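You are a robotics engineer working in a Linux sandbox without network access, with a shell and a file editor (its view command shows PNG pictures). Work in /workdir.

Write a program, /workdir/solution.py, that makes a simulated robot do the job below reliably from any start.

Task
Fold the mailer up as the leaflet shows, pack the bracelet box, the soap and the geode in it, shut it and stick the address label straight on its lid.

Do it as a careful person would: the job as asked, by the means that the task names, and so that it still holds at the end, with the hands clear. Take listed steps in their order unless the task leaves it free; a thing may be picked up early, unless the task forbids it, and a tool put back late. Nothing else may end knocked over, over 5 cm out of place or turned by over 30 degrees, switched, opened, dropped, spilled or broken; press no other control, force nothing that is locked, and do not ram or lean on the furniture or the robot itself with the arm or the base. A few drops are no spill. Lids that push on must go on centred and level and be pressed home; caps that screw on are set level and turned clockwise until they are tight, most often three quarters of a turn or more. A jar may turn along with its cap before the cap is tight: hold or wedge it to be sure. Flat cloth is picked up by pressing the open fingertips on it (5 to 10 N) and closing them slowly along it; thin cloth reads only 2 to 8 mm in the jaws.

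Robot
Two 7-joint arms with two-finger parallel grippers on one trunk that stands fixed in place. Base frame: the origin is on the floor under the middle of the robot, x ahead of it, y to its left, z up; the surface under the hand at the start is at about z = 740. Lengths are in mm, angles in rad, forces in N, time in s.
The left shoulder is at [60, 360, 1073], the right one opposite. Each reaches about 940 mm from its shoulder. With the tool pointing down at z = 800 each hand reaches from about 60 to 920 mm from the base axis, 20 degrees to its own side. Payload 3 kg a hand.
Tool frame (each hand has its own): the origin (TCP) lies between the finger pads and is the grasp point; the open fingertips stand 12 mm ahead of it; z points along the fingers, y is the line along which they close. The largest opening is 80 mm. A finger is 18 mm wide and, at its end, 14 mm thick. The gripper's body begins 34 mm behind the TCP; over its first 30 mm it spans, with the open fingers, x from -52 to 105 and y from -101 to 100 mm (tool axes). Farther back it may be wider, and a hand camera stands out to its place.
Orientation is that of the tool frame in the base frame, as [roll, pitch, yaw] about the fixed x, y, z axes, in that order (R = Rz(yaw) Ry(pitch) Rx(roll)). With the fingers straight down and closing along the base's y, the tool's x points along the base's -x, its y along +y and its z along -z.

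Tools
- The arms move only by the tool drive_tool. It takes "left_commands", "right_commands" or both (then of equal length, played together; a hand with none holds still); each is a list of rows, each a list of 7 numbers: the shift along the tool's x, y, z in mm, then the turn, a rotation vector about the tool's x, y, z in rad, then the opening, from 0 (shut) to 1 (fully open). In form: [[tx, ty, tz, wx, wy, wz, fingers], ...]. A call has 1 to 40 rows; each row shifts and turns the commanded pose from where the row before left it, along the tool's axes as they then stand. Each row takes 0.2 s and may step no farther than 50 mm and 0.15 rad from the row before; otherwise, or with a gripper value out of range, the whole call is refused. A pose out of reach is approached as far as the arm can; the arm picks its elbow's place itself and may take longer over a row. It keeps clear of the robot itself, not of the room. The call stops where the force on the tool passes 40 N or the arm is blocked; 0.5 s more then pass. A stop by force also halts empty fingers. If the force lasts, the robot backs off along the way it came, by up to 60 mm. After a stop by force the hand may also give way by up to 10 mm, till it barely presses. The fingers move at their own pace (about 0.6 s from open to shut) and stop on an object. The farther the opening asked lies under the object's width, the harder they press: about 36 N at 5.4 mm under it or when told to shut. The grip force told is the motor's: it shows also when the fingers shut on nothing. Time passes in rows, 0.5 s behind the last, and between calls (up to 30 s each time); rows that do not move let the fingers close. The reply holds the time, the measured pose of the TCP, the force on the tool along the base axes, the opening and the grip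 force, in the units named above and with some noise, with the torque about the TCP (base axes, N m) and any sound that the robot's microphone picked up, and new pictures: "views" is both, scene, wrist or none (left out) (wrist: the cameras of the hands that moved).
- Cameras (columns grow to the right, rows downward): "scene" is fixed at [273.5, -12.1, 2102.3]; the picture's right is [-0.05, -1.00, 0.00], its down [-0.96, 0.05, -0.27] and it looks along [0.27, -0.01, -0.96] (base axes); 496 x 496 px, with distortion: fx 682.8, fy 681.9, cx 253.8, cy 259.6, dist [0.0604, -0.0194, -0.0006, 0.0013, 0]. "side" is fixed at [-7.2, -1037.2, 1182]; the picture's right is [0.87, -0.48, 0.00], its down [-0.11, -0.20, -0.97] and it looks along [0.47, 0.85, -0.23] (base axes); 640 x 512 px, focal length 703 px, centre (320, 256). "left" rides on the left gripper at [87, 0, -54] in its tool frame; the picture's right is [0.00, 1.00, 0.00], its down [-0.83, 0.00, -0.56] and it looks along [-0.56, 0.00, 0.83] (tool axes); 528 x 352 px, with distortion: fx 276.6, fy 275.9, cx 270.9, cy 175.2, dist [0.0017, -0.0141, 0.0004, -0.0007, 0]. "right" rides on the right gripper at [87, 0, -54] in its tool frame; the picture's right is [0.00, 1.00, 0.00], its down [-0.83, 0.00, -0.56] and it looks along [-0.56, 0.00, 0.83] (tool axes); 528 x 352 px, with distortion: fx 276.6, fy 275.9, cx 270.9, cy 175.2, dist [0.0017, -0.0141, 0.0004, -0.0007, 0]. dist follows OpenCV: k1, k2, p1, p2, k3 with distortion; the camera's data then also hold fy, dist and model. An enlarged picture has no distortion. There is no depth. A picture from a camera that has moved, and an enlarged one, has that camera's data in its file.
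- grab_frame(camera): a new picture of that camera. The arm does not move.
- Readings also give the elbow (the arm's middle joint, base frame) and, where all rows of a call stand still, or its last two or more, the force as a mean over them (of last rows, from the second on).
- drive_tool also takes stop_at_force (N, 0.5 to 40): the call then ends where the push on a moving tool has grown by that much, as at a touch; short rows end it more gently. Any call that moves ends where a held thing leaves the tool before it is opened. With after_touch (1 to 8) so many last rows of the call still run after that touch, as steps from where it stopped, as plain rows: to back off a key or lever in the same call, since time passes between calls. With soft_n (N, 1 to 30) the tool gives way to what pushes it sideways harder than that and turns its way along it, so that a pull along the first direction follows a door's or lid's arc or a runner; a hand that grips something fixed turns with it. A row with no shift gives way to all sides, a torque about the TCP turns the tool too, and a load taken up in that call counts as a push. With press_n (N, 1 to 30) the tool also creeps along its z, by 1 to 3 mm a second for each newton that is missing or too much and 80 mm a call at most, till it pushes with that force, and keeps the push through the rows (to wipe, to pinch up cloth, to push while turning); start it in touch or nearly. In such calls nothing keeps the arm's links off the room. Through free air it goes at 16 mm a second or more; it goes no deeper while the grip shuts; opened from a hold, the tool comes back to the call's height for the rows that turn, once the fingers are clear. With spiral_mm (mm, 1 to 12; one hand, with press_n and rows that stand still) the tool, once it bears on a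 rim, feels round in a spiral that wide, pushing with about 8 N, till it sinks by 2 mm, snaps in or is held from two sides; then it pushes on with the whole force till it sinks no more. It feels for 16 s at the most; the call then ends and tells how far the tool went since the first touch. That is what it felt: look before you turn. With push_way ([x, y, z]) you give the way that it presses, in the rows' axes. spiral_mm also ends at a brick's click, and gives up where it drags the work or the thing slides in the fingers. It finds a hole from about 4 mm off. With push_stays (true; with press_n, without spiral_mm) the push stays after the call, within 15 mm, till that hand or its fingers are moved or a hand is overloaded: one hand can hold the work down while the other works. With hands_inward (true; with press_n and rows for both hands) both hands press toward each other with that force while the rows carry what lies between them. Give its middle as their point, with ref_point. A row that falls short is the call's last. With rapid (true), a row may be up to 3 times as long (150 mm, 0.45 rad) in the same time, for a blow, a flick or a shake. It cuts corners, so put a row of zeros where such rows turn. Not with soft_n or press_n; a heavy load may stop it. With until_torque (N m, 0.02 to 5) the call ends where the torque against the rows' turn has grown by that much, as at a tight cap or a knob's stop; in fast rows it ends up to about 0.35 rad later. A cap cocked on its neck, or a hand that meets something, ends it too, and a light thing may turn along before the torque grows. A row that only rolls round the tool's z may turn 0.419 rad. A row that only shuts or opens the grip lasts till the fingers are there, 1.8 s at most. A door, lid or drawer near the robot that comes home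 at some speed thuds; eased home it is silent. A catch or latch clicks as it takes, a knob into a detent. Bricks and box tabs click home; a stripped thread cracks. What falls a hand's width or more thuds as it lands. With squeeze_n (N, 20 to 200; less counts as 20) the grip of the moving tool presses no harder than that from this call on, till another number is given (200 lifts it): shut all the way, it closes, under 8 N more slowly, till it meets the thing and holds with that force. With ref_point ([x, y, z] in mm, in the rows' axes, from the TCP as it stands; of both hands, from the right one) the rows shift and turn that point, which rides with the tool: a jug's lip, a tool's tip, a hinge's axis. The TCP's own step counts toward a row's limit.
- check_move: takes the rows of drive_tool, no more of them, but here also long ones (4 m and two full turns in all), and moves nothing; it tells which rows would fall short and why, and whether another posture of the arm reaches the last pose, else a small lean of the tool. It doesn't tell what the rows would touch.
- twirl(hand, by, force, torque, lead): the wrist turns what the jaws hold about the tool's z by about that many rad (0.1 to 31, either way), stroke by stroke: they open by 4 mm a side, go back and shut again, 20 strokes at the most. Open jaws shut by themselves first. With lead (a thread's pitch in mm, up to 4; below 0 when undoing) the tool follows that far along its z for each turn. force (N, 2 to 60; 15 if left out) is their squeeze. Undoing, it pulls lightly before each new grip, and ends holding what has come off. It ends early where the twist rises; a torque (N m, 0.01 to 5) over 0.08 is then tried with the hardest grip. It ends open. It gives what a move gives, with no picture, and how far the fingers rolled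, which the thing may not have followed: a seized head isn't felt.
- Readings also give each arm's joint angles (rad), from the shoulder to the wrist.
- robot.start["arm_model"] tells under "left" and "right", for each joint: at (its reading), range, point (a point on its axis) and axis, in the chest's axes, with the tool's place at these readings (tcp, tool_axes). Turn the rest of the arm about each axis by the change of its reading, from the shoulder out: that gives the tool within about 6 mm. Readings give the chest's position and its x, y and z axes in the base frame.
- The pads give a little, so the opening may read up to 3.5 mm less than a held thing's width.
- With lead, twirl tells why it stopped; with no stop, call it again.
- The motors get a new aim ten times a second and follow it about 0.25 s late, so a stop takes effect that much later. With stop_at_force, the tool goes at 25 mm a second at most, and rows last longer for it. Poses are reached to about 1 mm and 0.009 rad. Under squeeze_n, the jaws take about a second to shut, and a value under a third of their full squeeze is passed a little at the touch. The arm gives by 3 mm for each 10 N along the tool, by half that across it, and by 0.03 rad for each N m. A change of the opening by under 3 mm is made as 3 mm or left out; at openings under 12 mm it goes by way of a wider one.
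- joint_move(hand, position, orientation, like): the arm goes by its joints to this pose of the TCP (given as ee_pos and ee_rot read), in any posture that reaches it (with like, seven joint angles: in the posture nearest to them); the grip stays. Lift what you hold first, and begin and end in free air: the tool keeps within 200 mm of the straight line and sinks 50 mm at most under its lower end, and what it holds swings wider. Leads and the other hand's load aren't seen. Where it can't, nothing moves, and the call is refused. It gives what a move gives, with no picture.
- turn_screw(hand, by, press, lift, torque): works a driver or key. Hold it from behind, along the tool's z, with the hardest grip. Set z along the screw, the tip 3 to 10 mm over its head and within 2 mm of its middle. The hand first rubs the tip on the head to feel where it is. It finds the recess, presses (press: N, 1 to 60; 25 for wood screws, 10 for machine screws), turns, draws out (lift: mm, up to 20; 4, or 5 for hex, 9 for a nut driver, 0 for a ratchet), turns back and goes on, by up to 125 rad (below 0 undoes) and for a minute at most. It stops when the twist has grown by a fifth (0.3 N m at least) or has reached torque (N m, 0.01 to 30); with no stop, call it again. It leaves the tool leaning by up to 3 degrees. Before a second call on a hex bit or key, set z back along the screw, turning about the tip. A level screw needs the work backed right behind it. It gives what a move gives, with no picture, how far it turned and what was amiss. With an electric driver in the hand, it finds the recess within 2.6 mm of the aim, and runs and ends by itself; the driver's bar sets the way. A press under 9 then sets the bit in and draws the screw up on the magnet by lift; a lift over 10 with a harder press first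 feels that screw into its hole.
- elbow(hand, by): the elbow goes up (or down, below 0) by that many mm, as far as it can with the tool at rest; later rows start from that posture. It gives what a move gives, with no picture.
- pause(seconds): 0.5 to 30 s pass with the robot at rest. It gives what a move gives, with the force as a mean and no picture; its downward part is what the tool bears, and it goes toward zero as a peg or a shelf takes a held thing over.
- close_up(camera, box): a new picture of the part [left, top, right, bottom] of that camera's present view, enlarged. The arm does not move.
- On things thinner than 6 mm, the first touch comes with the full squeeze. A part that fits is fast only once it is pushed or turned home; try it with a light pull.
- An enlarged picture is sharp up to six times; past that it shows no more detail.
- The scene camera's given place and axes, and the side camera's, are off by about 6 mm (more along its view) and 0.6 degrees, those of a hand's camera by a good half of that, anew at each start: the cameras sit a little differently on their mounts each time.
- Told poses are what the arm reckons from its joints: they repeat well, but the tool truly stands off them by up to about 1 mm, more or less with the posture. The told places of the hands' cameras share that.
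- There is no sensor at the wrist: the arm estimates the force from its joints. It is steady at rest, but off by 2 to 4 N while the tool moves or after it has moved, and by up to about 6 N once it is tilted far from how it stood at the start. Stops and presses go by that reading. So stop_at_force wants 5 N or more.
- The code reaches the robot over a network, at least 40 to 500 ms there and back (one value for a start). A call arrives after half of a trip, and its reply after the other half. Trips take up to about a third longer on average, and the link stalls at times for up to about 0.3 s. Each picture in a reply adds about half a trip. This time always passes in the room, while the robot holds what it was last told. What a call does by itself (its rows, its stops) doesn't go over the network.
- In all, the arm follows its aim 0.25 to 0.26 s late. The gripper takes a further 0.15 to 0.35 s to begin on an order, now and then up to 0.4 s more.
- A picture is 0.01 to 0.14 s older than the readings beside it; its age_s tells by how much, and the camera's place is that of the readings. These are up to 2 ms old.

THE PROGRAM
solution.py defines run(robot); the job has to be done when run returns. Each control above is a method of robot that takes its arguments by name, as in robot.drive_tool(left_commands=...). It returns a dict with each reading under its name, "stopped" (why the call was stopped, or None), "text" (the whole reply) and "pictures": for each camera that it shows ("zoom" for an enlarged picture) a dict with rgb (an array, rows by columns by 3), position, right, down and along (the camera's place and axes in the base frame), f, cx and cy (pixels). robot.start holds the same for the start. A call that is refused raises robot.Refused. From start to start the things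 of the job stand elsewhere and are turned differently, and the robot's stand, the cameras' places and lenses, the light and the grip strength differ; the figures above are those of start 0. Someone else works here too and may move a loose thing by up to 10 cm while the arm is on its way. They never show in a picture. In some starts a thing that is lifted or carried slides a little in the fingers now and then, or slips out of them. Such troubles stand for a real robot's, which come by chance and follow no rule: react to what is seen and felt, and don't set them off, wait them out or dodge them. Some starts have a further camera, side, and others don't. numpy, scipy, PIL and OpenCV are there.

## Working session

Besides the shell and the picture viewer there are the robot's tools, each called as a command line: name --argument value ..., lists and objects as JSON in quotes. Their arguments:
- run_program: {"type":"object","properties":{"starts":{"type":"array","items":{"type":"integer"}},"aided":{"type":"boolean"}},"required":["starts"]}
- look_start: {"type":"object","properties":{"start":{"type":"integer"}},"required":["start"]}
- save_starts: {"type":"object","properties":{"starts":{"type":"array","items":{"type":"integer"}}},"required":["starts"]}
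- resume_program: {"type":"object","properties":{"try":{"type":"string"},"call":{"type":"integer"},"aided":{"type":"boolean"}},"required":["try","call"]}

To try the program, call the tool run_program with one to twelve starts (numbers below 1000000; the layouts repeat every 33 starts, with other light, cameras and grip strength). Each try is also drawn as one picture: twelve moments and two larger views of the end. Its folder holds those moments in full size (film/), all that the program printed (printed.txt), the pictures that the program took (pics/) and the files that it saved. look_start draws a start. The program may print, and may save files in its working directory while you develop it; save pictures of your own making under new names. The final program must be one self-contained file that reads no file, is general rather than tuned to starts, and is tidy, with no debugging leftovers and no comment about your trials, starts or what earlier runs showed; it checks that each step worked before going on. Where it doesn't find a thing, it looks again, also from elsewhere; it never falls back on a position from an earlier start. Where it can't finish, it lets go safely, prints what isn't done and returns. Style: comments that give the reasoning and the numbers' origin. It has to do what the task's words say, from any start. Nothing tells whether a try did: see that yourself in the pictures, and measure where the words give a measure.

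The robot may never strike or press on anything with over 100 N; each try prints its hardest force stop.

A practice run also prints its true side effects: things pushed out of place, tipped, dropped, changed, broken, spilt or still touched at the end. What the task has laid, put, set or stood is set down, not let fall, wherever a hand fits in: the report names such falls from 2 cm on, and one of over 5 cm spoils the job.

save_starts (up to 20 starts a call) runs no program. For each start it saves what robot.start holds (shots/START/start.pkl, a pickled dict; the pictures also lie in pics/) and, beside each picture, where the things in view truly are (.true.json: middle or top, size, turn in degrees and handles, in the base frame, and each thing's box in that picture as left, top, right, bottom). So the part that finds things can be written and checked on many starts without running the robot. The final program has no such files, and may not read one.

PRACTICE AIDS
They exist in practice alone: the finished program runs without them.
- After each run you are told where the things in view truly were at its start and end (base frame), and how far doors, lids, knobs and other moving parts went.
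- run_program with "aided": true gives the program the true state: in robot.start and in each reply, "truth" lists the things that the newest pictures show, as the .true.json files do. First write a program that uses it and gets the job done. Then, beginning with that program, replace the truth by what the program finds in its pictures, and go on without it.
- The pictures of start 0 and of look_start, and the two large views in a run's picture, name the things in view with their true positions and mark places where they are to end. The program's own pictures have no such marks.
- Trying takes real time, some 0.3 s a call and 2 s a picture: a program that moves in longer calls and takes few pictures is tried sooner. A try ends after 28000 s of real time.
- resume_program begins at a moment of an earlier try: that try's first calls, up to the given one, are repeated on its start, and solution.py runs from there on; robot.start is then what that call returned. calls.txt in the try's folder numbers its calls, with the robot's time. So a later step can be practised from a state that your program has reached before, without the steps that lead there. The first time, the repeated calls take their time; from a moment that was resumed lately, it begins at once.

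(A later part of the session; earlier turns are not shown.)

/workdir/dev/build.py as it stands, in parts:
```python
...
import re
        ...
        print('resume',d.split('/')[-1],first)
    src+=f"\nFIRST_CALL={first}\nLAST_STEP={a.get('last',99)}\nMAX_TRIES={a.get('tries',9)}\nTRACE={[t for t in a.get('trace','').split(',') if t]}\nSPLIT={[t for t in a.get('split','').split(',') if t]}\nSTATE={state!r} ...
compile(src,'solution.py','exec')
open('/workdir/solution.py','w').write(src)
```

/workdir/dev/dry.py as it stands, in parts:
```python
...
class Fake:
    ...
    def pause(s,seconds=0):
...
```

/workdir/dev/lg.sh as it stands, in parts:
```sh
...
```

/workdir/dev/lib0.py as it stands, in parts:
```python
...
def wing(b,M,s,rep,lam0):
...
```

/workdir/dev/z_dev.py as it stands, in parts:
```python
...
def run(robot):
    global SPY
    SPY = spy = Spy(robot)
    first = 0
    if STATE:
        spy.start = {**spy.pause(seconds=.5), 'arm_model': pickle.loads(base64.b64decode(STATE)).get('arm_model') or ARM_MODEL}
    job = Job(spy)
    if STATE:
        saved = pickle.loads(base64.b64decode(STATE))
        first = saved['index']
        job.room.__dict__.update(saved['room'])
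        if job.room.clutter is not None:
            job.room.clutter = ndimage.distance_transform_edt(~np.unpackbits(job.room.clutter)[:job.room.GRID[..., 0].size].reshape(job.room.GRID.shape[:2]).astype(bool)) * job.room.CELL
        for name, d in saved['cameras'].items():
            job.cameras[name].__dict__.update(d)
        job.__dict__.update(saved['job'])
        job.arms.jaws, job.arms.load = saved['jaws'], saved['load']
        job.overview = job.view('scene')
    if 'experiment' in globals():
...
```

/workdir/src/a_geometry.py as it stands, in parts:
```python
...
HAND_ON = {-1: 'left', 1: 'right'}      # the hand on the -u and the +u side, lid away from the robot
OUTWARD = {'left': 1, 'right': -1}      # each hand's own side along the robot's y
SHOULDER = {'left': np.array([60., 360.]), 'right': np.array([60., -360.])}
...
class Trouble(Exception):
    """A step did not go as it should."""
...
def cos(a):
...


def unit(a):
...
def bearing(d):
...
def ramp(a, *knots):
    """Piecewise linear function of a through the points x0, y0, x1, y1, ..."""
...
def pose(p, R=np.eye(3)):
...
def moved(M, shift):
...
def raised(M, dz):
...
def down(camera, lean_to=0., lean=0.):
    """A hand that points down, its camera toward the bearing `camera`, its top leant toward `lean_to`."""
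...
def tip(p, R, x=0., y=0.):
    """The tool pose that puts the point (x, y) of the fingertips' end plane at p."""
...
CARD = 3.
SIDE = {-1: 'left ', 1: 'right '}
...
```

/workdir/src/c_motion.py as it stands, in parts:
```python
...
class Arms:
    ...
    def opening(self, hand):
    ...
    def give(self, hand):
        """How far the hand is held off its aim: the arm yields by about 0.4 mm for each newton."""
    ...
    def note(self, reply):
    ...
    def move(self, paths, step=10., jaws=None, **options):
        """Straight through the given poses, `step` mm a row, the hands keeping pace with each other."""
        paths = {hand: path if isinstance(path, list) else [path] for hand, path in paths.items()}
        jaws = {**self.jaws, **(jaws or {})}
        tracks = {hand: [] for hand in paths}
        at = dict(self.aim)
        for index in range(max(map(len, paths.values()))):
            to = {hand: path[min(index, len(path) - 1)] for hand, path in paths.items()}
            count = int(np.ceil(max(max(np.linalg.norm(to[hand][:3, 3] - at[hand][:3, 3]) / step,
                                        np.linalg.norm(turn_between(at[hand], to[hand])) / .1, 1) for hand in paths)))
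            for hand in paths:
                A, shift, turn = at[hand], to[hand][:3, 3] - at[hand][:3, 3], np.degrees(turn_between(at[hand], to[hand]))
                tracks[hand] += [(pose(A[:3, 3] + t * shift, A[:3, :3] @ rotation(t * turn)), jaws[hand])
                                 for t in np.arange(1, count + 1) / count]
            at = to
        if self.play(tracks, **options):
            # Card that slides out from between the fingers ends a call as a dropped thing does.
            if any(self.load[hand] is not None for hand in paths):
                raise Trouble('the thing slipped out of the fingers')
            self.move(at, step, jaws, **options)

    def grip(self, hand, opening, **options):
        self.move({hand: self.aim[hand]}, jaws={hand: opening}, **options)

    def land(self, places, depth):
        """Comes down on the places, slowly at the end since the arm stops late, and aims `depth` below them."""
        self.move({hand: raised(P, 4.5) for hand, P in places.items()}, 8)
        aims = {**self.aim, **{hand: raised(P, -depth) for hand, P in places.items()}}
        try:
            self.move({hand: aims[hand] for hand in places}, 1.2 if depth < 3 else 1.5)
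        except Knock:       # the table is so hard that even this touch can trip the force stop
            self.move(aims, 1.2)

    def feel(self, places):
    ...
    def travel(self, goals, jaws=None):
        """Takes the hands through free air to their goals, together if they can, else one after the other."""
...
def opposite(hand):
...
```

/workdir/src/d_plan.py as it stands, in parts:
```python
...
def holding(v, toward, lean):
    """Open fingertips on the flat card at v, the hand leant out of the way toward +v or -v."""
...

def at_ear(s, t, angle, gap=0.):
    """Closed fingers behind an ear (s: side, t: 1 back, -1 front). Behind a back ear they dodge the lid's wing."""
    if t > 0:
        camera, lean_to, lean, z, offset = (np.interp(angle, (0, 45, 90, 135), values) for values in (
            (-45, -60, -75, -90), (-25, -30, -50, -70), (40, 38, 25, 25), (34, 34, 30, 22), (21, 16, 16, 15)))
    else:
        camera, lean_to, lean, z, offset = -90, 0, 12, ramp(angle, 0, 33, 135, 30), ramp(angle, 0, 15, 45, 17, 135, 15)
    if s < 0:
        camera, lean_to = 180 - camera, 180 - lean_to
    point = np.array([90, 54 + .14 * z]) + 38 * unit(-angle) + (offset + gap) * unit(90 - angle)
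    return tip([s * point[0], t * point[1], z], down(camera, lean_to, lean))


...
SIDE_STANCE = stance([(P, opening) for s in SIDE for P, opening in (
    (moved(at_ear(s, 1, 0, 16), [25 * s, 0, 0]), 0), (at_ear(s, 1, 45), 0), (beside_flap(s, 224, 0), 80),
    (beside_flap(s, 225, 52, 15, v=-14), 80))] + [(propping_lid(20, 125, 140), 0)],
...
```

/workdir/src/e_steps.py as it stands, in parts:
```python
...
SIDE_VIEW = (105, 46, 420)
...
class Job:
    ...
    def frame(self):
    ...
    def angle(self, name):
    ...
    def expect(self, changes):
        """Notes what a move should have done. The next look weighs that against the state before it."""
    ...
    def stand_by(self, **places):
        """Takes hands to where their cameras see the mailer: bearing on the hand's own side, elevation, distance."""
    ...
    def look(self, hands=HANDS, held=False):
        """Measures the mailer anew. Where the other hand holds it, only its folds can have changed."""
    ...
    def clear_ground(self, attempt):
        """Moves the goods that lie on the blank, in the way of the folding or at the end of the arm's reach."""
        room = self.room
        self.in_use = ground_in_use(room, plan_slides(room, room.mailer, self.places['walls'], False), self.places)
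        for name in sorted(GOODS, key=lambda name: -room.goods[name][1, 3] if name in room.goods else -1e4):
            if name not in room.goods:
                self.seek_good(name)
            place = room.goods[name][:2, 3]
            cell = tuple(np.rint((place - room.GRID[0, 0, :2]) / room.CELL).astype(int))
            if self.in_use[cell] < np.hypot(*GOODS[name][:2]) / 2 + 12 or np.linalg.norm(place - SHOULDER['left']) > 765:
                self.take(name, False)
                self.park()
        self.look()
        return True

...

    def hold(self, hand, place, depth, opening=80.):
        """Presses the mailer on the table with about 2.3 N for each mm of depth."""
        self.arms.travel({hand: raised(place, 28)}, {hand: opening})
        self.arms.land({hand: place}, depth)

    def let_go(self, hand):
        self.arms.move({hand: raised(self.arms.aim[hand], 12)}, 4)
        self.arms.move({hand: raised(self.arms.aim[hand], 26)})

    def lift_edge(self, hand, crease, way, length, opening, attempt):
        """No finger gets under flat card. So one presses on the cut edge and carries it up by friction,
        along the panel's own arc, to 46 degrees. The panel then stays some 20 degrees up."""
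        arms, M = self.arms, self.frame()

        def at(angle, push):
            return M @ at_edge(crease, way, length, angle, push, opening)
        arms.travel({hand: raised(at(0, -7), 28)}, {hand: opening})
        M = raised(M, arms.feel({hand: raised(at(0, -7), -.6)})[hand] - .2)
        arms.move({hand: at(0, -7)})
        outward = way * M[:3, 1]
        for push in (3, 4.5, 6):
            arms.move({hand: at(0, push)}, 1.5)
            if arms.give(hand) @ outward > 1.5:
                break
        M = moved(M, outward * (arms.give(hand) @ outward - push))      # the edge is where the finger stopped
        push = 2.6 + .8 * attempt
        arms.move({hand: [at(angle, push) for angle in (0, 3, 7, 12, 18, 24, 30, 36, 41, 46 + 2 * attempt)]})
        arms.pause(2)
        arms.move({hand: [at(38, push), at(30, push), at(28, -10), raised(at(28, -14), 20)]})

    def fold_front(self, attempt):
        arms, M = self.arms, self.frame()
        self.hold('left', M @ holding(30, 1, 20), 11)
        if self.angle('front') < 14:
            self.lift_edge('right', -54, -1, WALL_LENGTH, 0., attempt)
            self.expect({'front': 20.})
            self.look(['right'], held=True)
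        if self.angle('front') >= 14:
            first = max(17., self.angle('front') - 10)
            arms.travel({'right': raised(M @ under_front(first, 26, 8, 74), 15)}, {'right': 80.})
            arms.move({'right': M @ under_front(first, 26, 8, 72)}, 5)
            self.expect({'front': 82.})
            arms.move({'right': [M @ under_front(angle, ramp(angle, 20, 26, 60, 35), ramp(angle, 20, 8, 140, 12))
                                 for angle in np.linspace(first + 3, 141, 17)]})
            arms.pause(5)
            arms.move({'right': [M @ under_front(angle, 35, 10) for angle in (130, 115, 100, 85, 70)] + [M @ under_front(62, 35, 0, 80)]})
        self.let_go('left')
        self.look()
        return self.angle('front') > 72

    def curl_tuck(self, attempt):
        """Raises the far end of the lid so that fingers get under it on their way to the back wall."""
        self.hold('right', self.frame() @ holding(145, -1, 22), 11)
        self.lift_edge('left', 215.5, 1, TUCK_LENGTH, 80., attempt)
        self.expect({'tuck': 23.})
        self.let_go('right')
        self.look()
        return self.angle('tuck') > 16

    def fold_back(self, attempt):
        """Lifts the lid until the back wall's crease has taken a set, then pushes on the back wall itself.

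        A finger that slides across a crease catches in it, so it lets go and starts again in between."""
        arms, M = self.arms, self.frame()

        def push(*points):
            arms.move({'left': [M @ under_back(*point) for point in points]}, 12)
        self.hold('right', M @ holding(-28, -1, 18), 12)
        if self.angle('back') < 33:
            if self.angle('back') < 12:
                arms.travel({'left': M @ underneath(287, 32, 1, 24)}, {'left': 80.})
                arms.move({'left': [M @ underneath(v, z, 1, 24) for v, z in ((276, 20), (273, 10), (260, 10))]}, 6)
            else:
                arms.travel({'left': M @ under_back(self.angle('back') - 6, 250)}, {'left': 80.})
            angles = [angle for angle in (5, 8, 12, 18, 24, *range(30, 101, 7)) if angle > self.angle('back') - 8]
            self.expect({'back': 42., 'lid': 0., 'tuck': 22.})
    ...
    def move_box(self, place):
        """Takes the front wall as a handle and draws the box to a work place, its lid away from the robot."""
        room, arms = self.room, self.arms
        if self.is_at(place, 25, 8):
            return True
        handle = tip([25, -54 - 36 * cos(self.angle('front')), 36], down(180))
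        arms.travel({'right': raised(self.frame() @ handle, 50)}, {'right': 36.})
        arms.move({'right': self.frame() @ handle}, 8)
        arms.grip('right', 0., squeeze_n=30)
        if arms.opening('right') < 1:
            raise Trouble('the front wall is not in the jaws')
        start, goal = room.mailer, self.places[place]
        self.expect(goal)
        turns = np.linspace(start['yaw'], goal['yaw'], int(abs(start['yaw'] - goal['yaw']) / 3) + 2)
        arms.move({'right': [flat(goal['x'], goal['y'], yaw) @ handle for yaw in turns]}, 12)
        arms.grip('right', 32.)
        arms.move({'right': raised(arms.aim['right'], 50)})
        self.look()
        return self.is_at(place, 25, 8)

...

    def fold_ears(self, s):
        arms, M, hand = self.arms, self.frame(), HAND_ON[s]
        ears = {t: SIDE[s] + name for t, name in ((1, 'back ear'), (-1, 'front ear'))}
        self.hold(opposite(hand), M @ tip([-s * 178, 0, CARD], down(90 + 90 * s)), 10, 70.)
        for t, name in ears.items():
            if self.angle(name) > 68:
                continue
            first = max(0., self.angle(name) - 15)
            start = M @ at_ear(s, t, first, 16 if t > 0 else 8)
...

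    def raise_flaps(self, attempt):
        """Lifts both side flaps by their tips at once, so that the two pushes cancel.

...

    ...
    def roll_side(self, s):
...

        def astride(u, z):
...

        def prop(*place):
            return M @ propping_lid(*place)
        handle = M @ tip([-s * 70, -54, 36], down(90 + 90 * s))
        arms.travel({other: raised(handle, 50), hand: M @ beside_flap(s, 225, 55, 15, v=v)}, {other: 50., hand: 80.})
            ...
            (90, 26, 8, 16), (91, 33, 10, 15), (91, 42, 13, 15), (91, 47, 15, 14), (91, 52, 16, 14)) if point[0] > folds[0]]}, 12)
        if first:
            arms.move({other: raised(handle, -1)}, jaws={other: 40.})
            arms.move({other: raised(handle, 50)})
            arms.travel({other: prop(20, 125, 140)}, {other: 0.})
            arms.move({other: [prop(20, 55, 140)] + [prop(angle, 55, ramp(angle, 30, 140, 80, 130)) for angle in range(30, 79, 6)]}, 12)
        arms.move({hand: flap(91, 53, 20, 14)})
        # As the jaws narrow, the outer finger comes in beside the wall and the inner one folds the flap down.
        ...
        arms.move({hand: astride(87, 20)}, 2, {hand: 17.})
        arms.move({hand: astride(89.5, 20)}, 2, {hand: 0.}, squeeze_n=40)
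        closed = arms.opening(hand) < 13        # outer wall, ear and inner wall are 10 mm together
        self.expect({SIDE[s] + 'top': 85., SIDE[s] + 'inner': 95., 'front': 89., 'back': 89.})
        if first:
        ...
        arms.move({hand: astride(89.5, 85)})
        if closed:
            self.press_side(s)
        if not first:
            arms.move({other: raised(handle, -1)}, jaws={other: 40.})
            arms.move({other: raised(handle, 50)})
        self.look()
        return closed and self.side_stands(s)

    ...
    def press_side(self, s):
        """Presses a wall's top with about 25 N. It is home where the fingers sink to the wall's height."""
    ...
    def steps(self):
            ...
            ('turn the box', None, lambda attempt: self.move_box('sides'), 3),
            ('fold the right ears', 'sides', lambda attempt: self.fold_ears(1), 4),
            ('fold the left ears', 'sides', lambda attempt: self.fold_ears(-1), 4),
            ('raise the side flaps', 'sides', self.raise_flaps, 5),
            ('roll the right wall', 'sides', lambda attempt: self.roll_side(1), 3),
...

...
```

```bash
cd /workdir
python3 - <<'E'
def sub(path, pairs):
    s=open(path).read()
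    for a,b in pairs:
        assert s.count(a)==1,(s.count(a),a)
        s=s.replace(a,b)
    open(path,'w').write(s)
open('/workdir/dev/ed.py','w').write('''def sub(path, *pairs):
    path='/workdir/src/'+{'a':'a_geometry','b':'b_vision','c':'c_motion','d':'d_plan','e':'e_steps','f':'f_run'}[path]+'.py' if len(path)==1 else path
    s=open(path).read()
    for a,b in pairs:
        assert s.count(a)==1,(s.count(a),a)
        s=s.replace(a,b)
    open(path,'w').write(s)
def between(path, start, end, text):
    path='/workdir/src/'+{'a':'a_geometry','b':'b_vision','c':'c_motion','d':'d_plan','e':'e_steps','f':'f_run'}[path]+'.py'
    s=open(path).read()
    assert s.count(start)==1,(s.count(start),start)
    i=s.index(start); j=s.index(end,i+1)
    open(path,'w').write(s[:i]+text+s[j:])
''')
E
python3 - <<'E'
exec(open('/workdir/dev/ed.py').read())
sub('c',
("""        \"\"\"Comes down on the places, slowly at the end since the arm stops late, and aims `depth` below them.\"\"\"
        self.move({hand: raised(P, 4.5) for hand, P in places.items()}, 8)
        aims = {**self.aim, **{hand: raised(P, -depth) for hand, P in places.items()}}
""","""        \"\"\"Comes down on the places, slowly at the end since the arm stops late, and aims `depth` below them.

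        An arm that aims straight down also pushes away from its shoulder, with a third of the force. That is all
        the friction there is between card and table, so the aim is drawn toward the shoulder to cancel it.\"\"\"
        self.move({hand: raised(P, 4.5) for hand, P in places.items()}, 8)
        aims = {**self.aim, **{hand: moved(P, depth * np.r_[.3 * unit(bearing(SHOULDER[hand] - P[:2, 3])), -1])
                               for hand, P in places.items()}}
"""),
("""            raise Trouble('the thing slipped out of the fingers')
        for attempt in range(3):
""","""            raise Trouble('the thing slipped out of the fingers')
        for hand in tracks:
            # An elbow creeps inward as the hand turns, and the robot then keeps the other arm far off.
            inward = unit(bearing(self.pose(hand)[:2, 3] - SHOULDER[hand]) - 90 * OUTWARD[hand])
            if (self.readings[hand + '_elbow'][:2] - SHOULDER[hand]) @ inward > 35:
                self.note(self.robot.elbow(hand=hand, by=200))
        for attempt in range(3):
"""))
sub('d',
("""def at_ear(s, t, angle, gap=0.):
    \"\"\"Closed fingers behind an ear (s: side, t: 1 back, -1 front). Behind a back ear they dodge the lid's wing.\"\"\"
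    if t > 0:
        camera, lean_to, lean, z, offset = (np.interp(angle, (0, 45, 90, 135), values) for values in (
            (-45, -60, -75, -90), (-25, -30, -50, -70), (40, 38, 25, 25), (34, 34, 30, 22), (21, 16, 16, 15)))
    else:
        camera, lean_to, lean, z, offset = -90, 0, 12, ramp(angle, 0, 33, 135, 30), ramp(angle, 0, 15, 45, 17, 135, 15)
    if s < 0:
        camera, lean_to = 180 - camera, 180 - lean_to
    point = np.array([90, 54 + .14 * z]) + 38 * unit(-angle) + (offset + gap) * unit(90 - angle)
    return tip([s * point[0], t * point[1], z], down(camera, lean_to, lean))
""","""def at_back_ear(s, angle, gap=0.):
    \"\"\"Closed fingers behind the back ear on side s, leant so that they dodge the lid's wing above it.\"\"\"
    camera, lean_to, lean, z, offset = (np.interp(angle, (0, 45, 90, 135), values) for values in (
        (-45, -60, -75, -90), (-25, -30, -50, -70), (40, 38, 25, 25), (34, 34, 30, 22), (21, 16, 16, 15)))
    if s < 0:
        camera, lean_to = 180 - camera, 180 - lean_to
    point = np.array([90, 54 + .14 * z]) + 38 * unit(-angle) + (offset + gap) * unit(90 - angle)
    return tip([s * point[0], point[1], z], down(camera, lean_to, lean))


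def on_front_ear(s, angle):
    \"\"\"Fingers astride the front ear on side s, far enough out that one of them fits between it and the front wall.\"\"\"
    way = 90 - s * (90 - angle)
    return tip([*([s * 90, -54] + 36 * unit(way)), 30], down(way + 180))


def on_front_wall(u, camera):
    return tip([u, -54, 36], down(camera))
"""),
("(moved(at_ear(s, 1, 0, 16), [25 * s, 0, 0]), 0), (at_ear(s, 1, 45), 0)","(moved(at_back_ear(s, 0, 16), [25 * s, 0, 0]), 0), (at_back_ear(s, 45), 0)"))
sub('e',
("""    def hold(self, hand, place, depth, opening=80.):
        \"\"\"Presses the mailer on the table with about 2.3 N for each mm of depth.\"\"\"
        self.arms.travel({hand: raised(place, 28)}, {hand: opening})
        self.arms.land({hand: place}, depth)

    def let_go(self, hand):
        self.arms.move({hand: raised(self.arms.aim[hand], 12)}, 4)
        self.arms.move({hand: raised(self.arms.aim[hand], 26)})
""","""    def hold(self, hand, place, depth, opening=80., pull=0.):
        \"\"\"Presses the mailer on the table with about 2.3 N for each mm of depth, and pulls along v with 2 N for each mm.

        The table's friction bears only 9 N, so the pull takes up half of the push that is to come.\"\"\"
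        self.arms.travel({hand: raised(place, 28)}, {hand: opening})
        self.arms.land({hand: place}, depth)
        if pull:
            self.arms.move({hand: moved(self.arms.aim[hand], pull * self.frame()[:3, 1])}, 1.5)

    def let_go(self, hand):
        touch = self.arms.pose(hand)
        self.arms.move({hand: raised(moved(self.arms.aim[hand], (touch - self.arms.aim[hand])[:3, 3]), 1)}, 4)
        self.arms.move({hand: raised(self.arms.aim[hand], 26)})
"""),
("""        for push in (3, 4.5, 6):
""","""        for push in (3.5, 5, 6.5):
"""),
("        push = 2.6 + .8 * attempt\n","        push = min(4.2 + .5 * attempt, 5.2)                            # 9 N or more\n"),
("self.hold('left', M @ holding(30, 1, 20), 11)","self.hold('left', M @ holding(30, 1, 20), 11, pull=-2)"),
("self.hold('right', self.frame() @ holding(145, -1, 22), 11)","self.hold('right', self.frame() @ holding(145, -1, 22), 12, pull=2)"),
("self.hold('right', M @ holding(-28, -1, 18), 12)","self.hold('right', M @ holding(-28, -1, 18), 12, pull=2)"),
("""        handle = tip([25, -54 - 36 * cos(self.angle('front')), 36], down(180))
        arms.travel({'right': raised(self.frame() @ handle, 50)}, {'right': 36.})
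""","""        handle = on_front_wall(25, 180)
        arms.travel({'right': raised(self.frame() @ handle, 50)}, {'right': 60.})
"""),
("        arms.grip('right', 32.)\n","        arms.grip('right', 60.)       # wide: a finger that rubbed the wall on its way up would tip the box onto its lid\n"),
("handle = M @ tip([-s * 70, -54, 36], down(90 + 90 * s))","handle = M @ on_front_wall(-s * 70, 90 + 90 * s)"),
("""        if first:
            arms.move({other: raised(handle, -1)}, jaws={other: 40.})
            arms.move({other: raised(handle, 50)})
            arms.travel({other: prop(20, 125, 140)}, {other: 0.})
            arms.move({other: [prop(20, 55, 140)] + [prop(angle, 55, ramp(angle, 30, 140, 80, 130)) for angle in range(30, 79, 6)]}, 12)
""","""        arms.move({other: raised(handle, -1)}, jaws={other: 50.})
        arms.move({other: raised(handle, 50)})
        if first:
            arms.travel({other: prop(20, 125, 140)}, {other: 0.})
            arms.move({other: [prop(20, 55, 140)] + [prop(angle, 55, ramp(angle, 30, 140, 80, 130)) for angle in range(30, 79, 6)]}, 12)
        else:
            self.stand_by(**{other: SIDE_VIEW})
"""),
("""        arms.move({hand: astride(89.5, 20)}, 2, {hand: 0.}, squeeze_n=40)
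        closed = arms.opening(hand) < 13        # outer wall, ear and inner wall are 10 mm together
""","""        arms.move({hand: astride(89.5, 20)}, 2, {hand: 9.7})       # outer wall, ear and inner wall are 10 mm together
        arms.pause(.5)
        closed = arms.opening(hand) < 13
        if closed:
            arms.land({hand: astride(89.5, 15)}, 10)                # the palm presses the tabs into their slots
            arms.move({hand: astride(89.5, 16)}, 4)
"""),
("""        if closed:
            self.press_side(s)
        if not first:
            arms.move({other: raised(handle, -1)}, jaws={other: 40.})
            arms.move({other: raised(handle, 50)})
        self.look()
""","""        self.look()
"""),
("""            ('fold the right ears', 'sides', lambda attempt: self.fold_ears(1), 4),
            ('fold the left ears', 'sides', lambda attempt: self.fold_ears(-1), 4),
""","""            *((f'fold the {SIDE[s]}{ear}', 'sides', lambda attempt, fold=fold, s=s: fold(s), 4)
              for ear, fold in (('front ear', self.fold_front_ear), ('back ear', self.fold_back_ear)) for s in (1, -1)),
"""))
between('e',"    def fold_ears(self, s):","    def raise_flaps(",'''    def hold_flap(self, s):
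        self.hold(HAND_ON[s], self.frame() @ tip([s * 178, 0, CARD], down(90 - 90 * s)), 11, 80.)

    def fold_front_ear(self, s):
        """Takes the ear between the fingers and turns it: a push would bend the front wall out with it."""
        arms, M, hand, name = self.arms, self.frame(), HAND_ON[s], SIDE[s] + 'front ear'
        first = self.angle(name)
        self.hold_flap(-s)
        arms.travel({hand: raised(M @ on_front_ear(s, first), 55)}, {hand: 56.})
        arms.move({hand: M @ on_front_ear(s, first)}, 8)
        arms.grip(hand, 0., squeeze_n=20)
        if not 1 < arms.opening(hand) < 5:
            raise Trouble('the ear is not in the jaws')
        self.expect({name: 82.})
        arms.move({hand: [M @ on_front_ear(s, angle) for angle in np.linspace(first, 140, 29)]})
        arms.pause(5)
        arms.move({hand: [M @ on_front_ear(s, angle) for angle in np.linspace(140, 82, 13)]})
        held = arms.opening(hand) > 1
        arms.grip(hand, 40.)
        arms.move({hand: raised(arms.aim[hand], 50)})
        self.let_go(opposite(hand))
        self.look()
        return held and self.angle(name) > 68

    def fold_back_ear(self, s):
        arms, M, hand, name = self.arms, self.frame(), HAND_ON[s], SIDE[s] + 'back ear'
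        first = max(0., self.angle(name) - 15)
        start = M @ at_back_ear(s, first, 16)
        self.hold_flap(-s)
        arms.travel({hand: moved(start, s * 25 * M[:3, 0])}, {hand: 0.})
        arms.move({hand: start})
        self.expect({name: 82.})
        arms.move({hand: [M @ at_back_ear(s, angle) for angle in np.linspace(first, 140, 11)]})
        arms.pause(5)
        arms.move({hand: [M @ at_back_ear(s, angle) for angle in (125, 110, 95, 80, 65)]})
        arms.move({hand: moved(arms.aim[hand], s * 40 * M[:3, 0] + [0, 0, 60])})
        self.let_go(opposite(hand))
        self.look()
        return self.angle(name) > 68

''')
sub('e',("""        touch = self.arms.pose(hand)
        self.arms.move({hand: raised(moved(self.arms.aim[hand], (touch - self.arms.aim[hand])[:3, 3]), 1)}, 4)
""","""        self.arms.move({hand: raised(moved(self.arms.aim[hand], self.arms.give(hand)), 1)}, 4)
"""))
E
python3 - <<'E'
exec(open('/workdir/dev/ed.py').read())
sub('/workdir/dev/z_dev.py',("        first = saved['index']\n","        first = saved['index'] + SHIFT\n"))
sub('/workdir/dev/build.py',("\\nLAST_STEP=","\\nSHIFT={a.get('shift',0)}\\nLAST_STEP="))
E
python3 dev/build.py run=070/3 step=10 shift=2 last=14 tries=1 split=land trace=land
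```

```text
resume 070_start3 285
```

resume_program --try "070_start3" --call 285 --aided true

```text
start 3: the program ran to its end; ended at 656 s after 97 calls; force stops 0; side effects: none; picture: runs/074_start3/film.png
truly, at the start (base frame, mm): mailer middle [609.0, -110.0, 742.0], turned 108.0 degrees; bracelet box middle [742.0, 90.0, 749.0], turned -124.0 degrees; mailer inside top [606.0, -111.0, 743.0], turned 108.0 degrees; soap middle [738.0, 262.0, 749.0], turned 123.0 degrees; geode middle [556.0, 249.0, 749.0], turned 148.0 degrees; address label middle [691.0, -420.0, 815.0], turned -53.0 degrees; mailer left lid wing middle [483.0, -258.0, 742.0], turned to -0.0 degrees (shut 90.0, open 0.0); mailer left back ear middle [566.0, -243.0, 742.0], turned to -0.0 degrees (shut 90.0, open 0.0); mailer lid middle [453.0, -160.0, 742.0], turned to -0.0 degrees (shut 90.0, open 0.0); mailer tuck flap middle [378.0, -183.0, 741.0], turned to 0.0 degrees (shut 90.0, open 0.0); mailer back wall middle [530.0, -135.0, 742.0], turned to -0.0 degrees (shut 90.0, open 0.0); mailer right inner wall middle [553.0, 68.0, 742.0], turned to -0.0 degrees (shut 90.0, open 0.0); mailer left outer wall middle [646.0, -227.0, 742.0], turned to -0.0 degrees (shut 90.0, open 0.0); mailer left wall top middle [656.0, -258.0, 742.0], turned to -0.0 degrees (shut 90.0, open 0.0); mailer left inner wall middle [666.0, -288.0, 742.0], turned to -0.0 degrees (shut 90.0, open 0.0); mailer right wall top middle [563.0, 37.0, 742.0], turned to -0.0 degrees (shut 90.0, open 0.0)
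truly, at the end (base frame, mm): mailer middle [466.0, 36.0, 792.0], turned -75.0 degrees; bracelet box middle [802.0, 381.0, 749.0], turned -90.0 degrees; mailer inside top [469.0, 37.0, 789.0], turned -75.0 degrees; soap middle [738.0, 262.0, 749.0], turned 123.0 degrees; geode middle [635.0, 317.0, 749.0], turned -11.0 degrees; address label middle [691.0, -420.0, 815.0], turned -53.0 degrees; mailer right front ear middle [506.0, -46.0, 832.0], turned to 89.4 degrees (shut 90.0, open 0.0); mailer left front ear middle [459.0, 130.0, 832.0], turned to 85.4 degrees (shut 90.0, open 0.0); mailer left inner wall middle [501.0, 152.0, 814.0], turned to 47.7 degrees (shut 90.0, open 0.0); mailer right wall top middle [543.0, -36.0, 811.0], turned to 79.2 degrees (shut 90.0, open 0.0); mailer front wall middle [475.0, 39.0, 854.0], turned to 86.7 degrees (shut 90.0, open 0.0); mailer left wall top middle [478.0, 173.0, 808.0], turned to 50.0 degrees (shut 90.0, open 0.0); mailer right outer wall middle [517.0, -47.0, 802.0], turned to 89.6 degrees (shut 90.0, open 0.0); mailer right inner wall middle [517.0, -40.0, 802.0], turned to 99.9 degrees (shut 90.0, open 0.0); mailer left outer wall middle [458.0, 150.0, 800.0], turned to 51.8 degrees (shut 90.0, open 0.0); mailer right back ear middle [528.0, -40.0, 770.0], turned to 89.4 degrees (shut 90.0, open 0.0)
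truly, parts that move: mailer left lid wing turns from 90 (shut) to 0 (open) degrees: -0 at the start, -0 to 0.2 on the way, 0.1 at the end; mailer left back ear turns from 90 (shut) to 0 (open) degrees: -0 at the start, -3.7 to 141.3 on the way, 82.1 at the end; mailer lid turns from 90 (shut) to 0 (open) degrees: -0 at the start, -46.7 to 10.5 on the way, -18.9 at the end; mailer tuck flap turns from 90 (shut) to 0 (open) degrees: 0 at the start, 0 to 43.4 on the way, 21.1 at the end; mailer back wall turns from 90 (shut) to 0 (open) degrees: -0 at the start, -0 to 136.5 on the way, 82.9 at the end; mailer right inner wall turns from 90 (shut) to 0 (open) degrees: -0 at the start, -0 to 108.6 on the way, 99.9 at the end; mailer left outer wall turns from 90 (shut) to 0 (open) degrees: -0 at the start, -0 to 90.4 on the way, 51.8 at the end; mailer left wall top turns from 90 (shut) to 0 (open) degrees: -0 at the start, -0.3 to 90.3 on the way, 50 at the end
roll the left wall: the mailer is not seen as it should be
roll the left wall: the mailer is not seen as it should be
FAILED at 13 roll the left wall
382 calls, 655 s, real 204 s
```

```bash
cd /workdir; W=200 dev/lg.sh 074/3 12 13 | sed -E 's/lbe=[0-9]+ lfe=[0-9]+ //; s/rbe=[0-9]+ rfe=[0-9]+ //' | head -90
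```

```text
==== 12 roll the right wall (from call 287, 502 s, real 0 s)
289 1653 travel 18 |l [472 101 838.7] F[1 -1 2] o49.7 |r [522 -246 792.7] F[2 1 1] o79.7
290 1654 move 6 |l [473 101 788.3] F[-1 -1 0] o49.7 |r [522 -246 792.8] F[2 1 1] o79.7
291 1655 grip 1 |l [473 102 788.3] F[-1 -1 0] o2.9 |r [522 -246 792.8] F[2 1 1] o79.7
292 1658 move 2 |l [474 101 787.2] F[-2 0 4] o2.9 |r [522 -246 792.8] F[2 1 1] o79.7
293 1661 move 5 |l [474 101 787.2] F[-2 -1 5] o2.9 |r [522 -215 780 ] F[2 0 0] o79.7
294 1663 move 21 |l [474 102 787.1] F[-1 0 4] o2.9 |r [518 -71.2 812.7] F[2 -2 2] o79.4
295 1666 move 1 |l [473 102 787.3] F[0 -1 -1] o50.3 |r [518 -70.9 812.7] F[1 0 3]
296 1667 move 6 |l [473 102 838 ] F[0 -1 1] o50.3 |r [518 -70.9 812.6] F[2 0 3] o79.8
298 1669 travel 32 |l [711 172 853.5] F[0 0 3] o0.0 |r [518 -71. 812.6] F[1 2 3] o79.8
299 1670 move 25 |l [608 99.9 932.7] F[1 0 3] o0.0 |r [518 -71.1 812.4] F[2 2 2] o79.7
300 1673 move 1 |l [608 100 932.8] F[1 -1 2] o0.0 |r [518 -69.4 809.8] F[2 2 3]
301 1676 move 3 |l [608 100 933.1] F[0 -1 3] o0.0 |r [518 -61.3 804.3] F[2 0 5] o59.8
302 1676 move 2 |l [608 100 933.1] F[0 -1 2] o0.0 |r [518 -55.3 805.6] F[3 -2 4] o47.8
303 1676 move 2 |l [608 100 933.1] F[0 -1 2] o0.0 |r [517 -50.5 807.7] F[2 0 2] o37.8
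304 1677 move 11 |l [608 99.9 933 ] F[0 -1 2] o0.0 |r [518 -44.2 771.9] F[2 3 2] o38.2
305 1678 move 3 |l [608 100 933 ] F[0 -1 2] o0.0 |r [518 -50. 771.6] F[3 1 0] o25.9
306 1679 move 2 |l [608 99.9 933 ] F[0 -1 2] o0.0 |r [518 -53.8 772.2] F[1 3 1] o20.3
307 1680 move 2 |l [608 100 933.1] F[0 0 3] o0.0 |r [518 -56.7 772.5] F[-1 2 3] o12.0
308 1681 pause pause |l [608 100 933.1] F[0 -1 2] o0.0 |r [518 -56.9 772.5] F[1 1 3] o11.7
309 1684 land 1 |l [608 100 933 ] F[0 -1 2] o0.0 |r [517 -57.6 770.9] F[1 2 2] o10.1 STOP stopped in row 1 (right hand): the held thing left the tool; the commanded pose is now the
310 1684 land 1 |l [608 100 933.1] F[0 0 3] o0.0 |r [518 -56.7 771.3] F[0 0 -2] o9.4 STOP stopped in row 1 (right hand): the held thing left the tool; the commanded pose is now the
311 1684 land 1 |l [608 100 933.1] F[0 -1 2] o0.0 |r [518 -56.7 771.2] F[0 1 -1] o9.4
312 1684 land 2 |l [608 100 933.1] F[0 -1 2] o0.0 |r [517 -56.7 770.9] F[0 2 3] o9.4
313 1684 land 2 |l [608 100 933.1] F[0 -1 2] o0.0 |r [517 -56.6 770.9] F[-1 1 10] o9.4
314 1684 land 2 |l [608 100 933.1] F[0 -1 2] o0.0 |r [517 -56.6 770.9] F[-2 1 16] o9.4
315 1684 land 2 |l [608 100 933.2] F[0 -1 2] o0.0 |r [517 -56.6 770.7] F[-1 1 22] o9.4
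316 1684 land 2 |l [608 100 933.2] F[0 -1 2] o0.0 |r [517 -56.5 770.1] F[-3 1 26] o9.4
317 1685 move 3 |l [608 100 933 ] F[0 -1 2] o0.0 |r [517 -56.6 769.9] F[1 2 4] o9.4
318 1688 move 12 |l [646 196 916.2] F[0 -2 3] o0.0 |r [517 -56.3 769.9] F[2 2 4] o9.4
319 1689 grip 1 |l [647 195 915.9] F[0 -2 3] o0.0 |r [517 -56.5 769.9] F[1 2 0] o30.4
320 1690 move 7 |l [647 195 915.8] F[0 -1 3] o0.0 |r [516 -57.2 837.5] F[2 2 -1] o30.4
 LOOK x=529 y=34 yaw=-88 F=85 B=89 L=-16 T=21 lo=28 lt=10(+3.9) li=-7(-8.4) rbe=84 rfe=82(-7.3) ro=89 rt=85(+5.6) ri=95(-4.9) [1.2s 0.99]
 RESULT True
==== 13 roll the left wall (from call 325, 567 s, real 84 s)
327 1653 travel 17 |l [507 314 792 ] F[0 -1 1] |r [476 -36.5 839.1] F[2 1 0] o50.1
328 1653 travel elbow |l [507 314 792.2] F[1 -1 1] |r [476 -36.5 839.1] F[2 2 -1] o50.1 left hand out of reach, approached as far as the arm can: row 1
329 1654 move 6 |l [507 314 792.2] F[0 -1 1] |r [477 -37.5 788.1] F[2 1 1] o50.1
330 1655 grip 1 |l [507 314 792.2] F[1 -1 1] |r [477 -37.4 788.2] F[1 0 3] o2.9
331 1658 move 2 |l [507 314 792.3] F[1 -1 1] |r [477 -37.3 788.2] F[0 -1 8] o2.9
332 1661 move 6 |l [508 288 771.2] F[1 2 4] o79.4 |r [478 -37.2 788.2] F[0 0 7] o2.9
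333 1663 move 22 |l [512 137 813.8] F[1 0 2] |r [478 -37.3 788.1] F[0 -2 8] o2.9
334 1666 move 1 |l [512 137 813.9] F[0 -2 3] |r [477 -36.9 786.9] F[1 1 0] o50.3
335 1667 move 6 |l [512 137 813.8] F[1 -2 3] |r [477 -36.8 838 ] F[1 0 0] o50.3
338 1673 move 1 |l [512 136 810.6] F[-1 -4 4] |r [490 -153 1049.8] F[3 1 0]
339 1676 move 3 |l [512 127 804.9] F[0 -1 4] o60.3 |r [490 -153 1049.7] F[3 1 0]
340 1676 move 2 |l [512 122 807.4] F[-2 0 4] o48.5 |r [490 -153 1049.7] F[3 1 0]
341 1676 move 2 |l [512 117 808.6] F[-1 0 3] o38.6 |r [490 -152 1049.7] F[3 1 0]
342 1677 move 11 |l [513 111 773.3] F[-1 -2 3] o38.6 |r [490 -153 1049.7] F[0 1 0]
343 1678 move 4 |l [512 117 773.5] F[-1 0 1] o26.3 |r [490 -153 1049.7] F[0 2 0]
344 1679 move 2 |l [512 120 773.5] F[0 -1 3] o20.2 |r [490 -153 1049.7] F[0 1 0]
345 1680 move 2 |l [512 123 773.6] F[1 -3 5] o17.3 |r [490 -153 1049.7] F[0 1 0]
346 1681 pause pause |l [512 123 773.6] F[1 -3 6] o17.0 |r [490 -153 1049.7] F[0 2 0]
347 1689 grip 1 |l [512 123 772.8] F[0 -2 1] o30.2 |r [490 -153 1049.7] F[0 1 0]
348 1690 move 7 |l [512 124 837.5] F[-1 -2 0] o30.4 |r [490 -153 1049.6] F[1 2 1]
 LOOK - FAILED true: x=466 y=36 yaw=-75 F=87 lo=52 lt=50 li=48 rfe=89 ro=90 rt=79 ri=100 [5.8s ]
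 LOOK - FAILED true: x=466 y=36 yaw=-75 F=87 lo=52 lt=50 li=48 rfe=89 ro=90 rt=79 ri=100 [5.3s ]
 LOOK - FAILED true: x=466 y=36 yaw=-75 F=87 lfe=85 lo=52 lt=50 li=48 ro=90 rt=79 ri=100 [4.8s ]
 TROUBLE the mailer is not seen as it should be
366 1920 withdraw pause |l [557 183 1078.8] F[0 -2 1] o79.6 |r [556 -111 1078.7] F[2 2 0]
 LOOK - FAILED true: x=466 y=36 yaw=-75 F=87 lo=52 lt=50 li=48 rfe=89 ro=90 rt=79 ri=100 [5.5s ]
 LOOK - FAILED true: x=466 y=36 yaw=-75 F=87 lo=52 lt=50 li=48 rfe=89 ro=90 rt=79 ri=100 [5.4s ]
 LOOK - FAILED true: x=466 y=36 yaw=-75 F=87 lfe=85 lo=52 lt=50 li=48 ro=90 rt=79 ri=100 [5.1s ]
```

View /workdir/runs/074_start3/film.png

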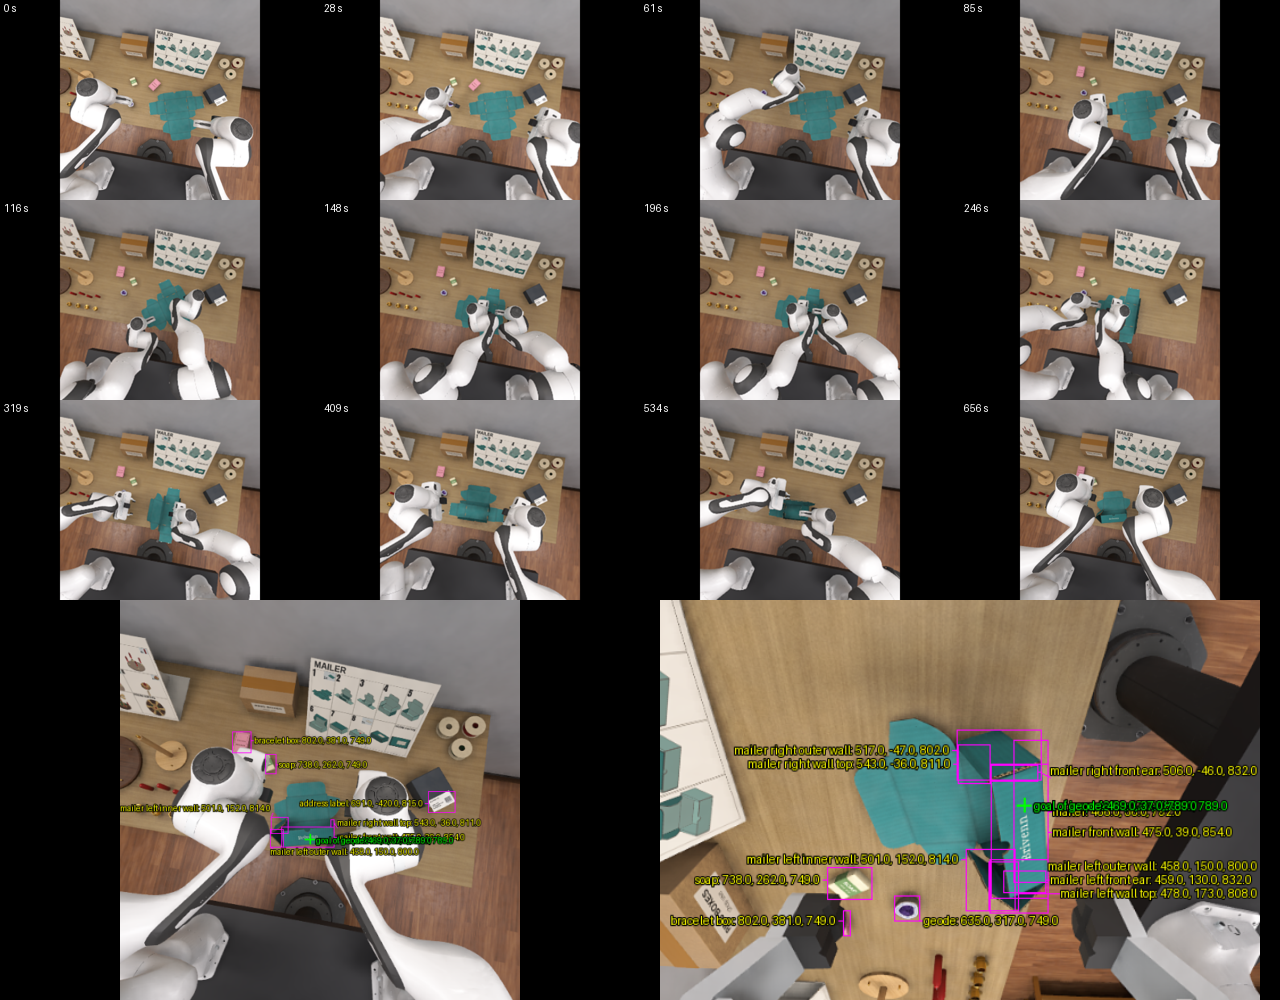

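```bash
cd /workdir
python3 - <<'E'
exec(open('/workdir/dev/ed.py').read())
between('e',"        arms.move({hand: astride(89.5, 20)}, 2, {hand: 9.7})","        self.look()\n        return closed",'''        closed = False
        for squeeze in (60, 90):
            # The tabs scrape over the base on their way to the slots, which takes a firm squeeze.
            arms.move({hand: astride(89.5, 22)}, 2, {hand: 0.}, squeeze_n=squeeze)
            arms.pause(.5)
            if arms.opening(hand) > 11:
                arms.grip(hand, 26.)
                continue
            arms.grip(hand, 10.6)           # outer wall, ear and inner wall are 10 mm together
            arms.pause(1.5)
            arms.land({hand: astride(89.5, 15)}, 10)                # the palm presses the tabs into their slots
            closed = arms.pose(hand)[2, 3] - astride(89.5, 15)[2, 3] < 1.5
            arms.move({hand: astride(89.5, 17)}, 4)
            if closed:
                break
        self.expect({SIDE[s] + 'top': 90., SIDE[s] + 'inner': 90., 'front': 89., 'back': 89.})
        if first:
            arms.move({other: [prop(58), prop(58, 150)]}, 12)
        arms.grip(hand, 80.)                # wide, or a wall that springs open would be lifted along, and the box with it
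        arms.move({hand: astride(89.5, 95)})
''')
E
python3 dev/build.py run=070/3 step=10 shift=2 last=13 tries=1 split=land trace=roll_side
```

```text
resume 070_start3 285
```

resume_program --try "070_start3" --call 285 --aided true

```text
start 3: the program ran to its end; ended at 588 s after 90 calls; force stops 0; side effects: none; picture: runs/075_start3/film.png
truly, at the start (base frame, mm): mailer middle [609.0, -110.0, 742.0], turned 108.0 degrees; bracelet box middle [742.0, 90.0, 749.0], turned -124.0 degrees; mailer inside top [606.0, -111.0, 743.0], turned 108.0 degrees; soap middle [738.0, 262.0, 749.0], turned 123.0 degrees; geode middle [556.0, 249.0, 749.0], turned 148.0 degrees; address label middle [691.0, -420.0, 815.0], turned -53.0 degrees; mailer left lid wing middle [483.0, -258.0, 742.0], turned to -0.0 degrees (shut 90.0, open 0.0); mailer left back ear middle [566.0, -243.0, 742.0], turned to -0.0 degrees (shut 90.0, open 0.0); mailer lid middle [453.0, -160.0, 742.0], turned to -0.0 degrees (shut 90.0, open 0.0); mailer tuck flap middle [378.0, -183.0, 741.0], turned to 0.0 degrees (shut 90.0, open 0.0); mailer back wall middle [530.0, -135.0, 742.0], turned to -0.0 degrees (shut 90.0, open 0.0); mailer right inner wall middle [553.0, 68.0, 742.0], turned to -0.0 degrees (shut 90.0, open 0.0); mailer left outer wall middle [646.0, -227.0, 742.0], turned to -0.0 degrees (shut 90.0, open 0.0); mailer left wall top middle [656.0, -258.0, 742.0], turned to -0.0 degrees (shut 90.0, open 0.0); mailer left inner wall middle [666.0, -288.0, 742.0], turned to -0.0 degrees (shut 90.0, open 0.0); mailer right wall top middle [563.0, 37.0, 742.0], turned to -0.0 degrees (shut 90.0, open 0.0)
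truly, at the end (base frame, mm): mailer middle [531.0, 33.0, 741.0], turned -88.0 degrees; bracelet box middle [802.0, 381.0, 749.0], turned -90.0 degrees; mailer inside top [535.0, 33.0, 743.0], turned -88.0 degrees; soap middle [738.0, 262.0, 749.0], turned 123.0 degrees; geode middle [635.0, 317.0, 749.0], turned -11.0 degrees; address label middle [691.0, -420.0, 815.0], turned -53.0 degrees; mailer right lid wing middle [602.0, -68.0, 851.0], turned to 0.1 degrees (shut 90.0, open 0.0); mailer tuck flap middle [611.0, 36.0, 925.0], turned to 21.2 degrees (shut 90.0, open 0.0); mailer left lid wing middle [596.0, 138.0, 851.0], turned to 0.1 degrees (shut 90.0, open 0.0); mailer right wall top middle [534.0, -57.0, 800.0], turned to 77.9 degrees (shut 90.0, open 0.0); mailer left inner wall middle [526.0, 208.0, 786.0], turned to 1.0 degrees (shut 90.0, open 0.0); mailer lid middle [599.0, 35.0, 850.0], turned to -16.3 degrees (shut 90.0, open 0.0); mailer right front ear middle [500.0, -58.0, 772.0], turned to 89.4 degrees (shut 90.0, open 0.0); mailer right outer wall middle [534.0, -60.0, 771.0], turned to 89.6 degrees (shut 90.0, open 0.0); mailer right inner wall middle [533.0, -53.0, 772.0], turned to 101.2 degrees (shut 90.0, open 0.0); mailer left wall top middle [526.0, 182.0, 768.0], turned to 6.3 degrees (shut 90.0, open 0.0)
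truly, parts that move: mailer left lid wing turns from 90 (shut) to 0 (open) degrees: -0 at the start, -0 to 0.2 on the way, 0.1 at the end; mailer left back ear turns from 90 (shut) to 0 (open) degrees: -0 at the start, -0 to 82 on the way, 81.9 at the end; mailer lid turns from 90 (shut) to 0 (open) degrees: -0 at the start, -16.3 to -0 on the way, -16.3 at the end; mailer tuck flap turns from 90 (shut) to 0 (open) degrees: 0 at the start, 0 to 21.2 on the way, 21.2 at the end; mailer back wall turns from 90 (shut) to 0 (open) degrees: -0 at the start, -0 to 90.4 on the way, 90.2 at the end; mailer right inner wall turns from 90 (shut) to 0 (open) degrees: -0 at the start, -0 to 110.6 on the way, 101.2 at the end; mailer left outer wall turns from 90 (shut) to 0 (open) degrees: -0 at the start, -0 to 31.3 on the way, 30.6 at the end; mailer left wall top turns from 90 (shut) to 0 (open) degrees: -0 at the start, -0 to 6.8 on the way, 6.3 at the end
roll the right wall: not right yet
FAILED at 12 roll the right wall
375 calls, 587 s, real 135 s
```

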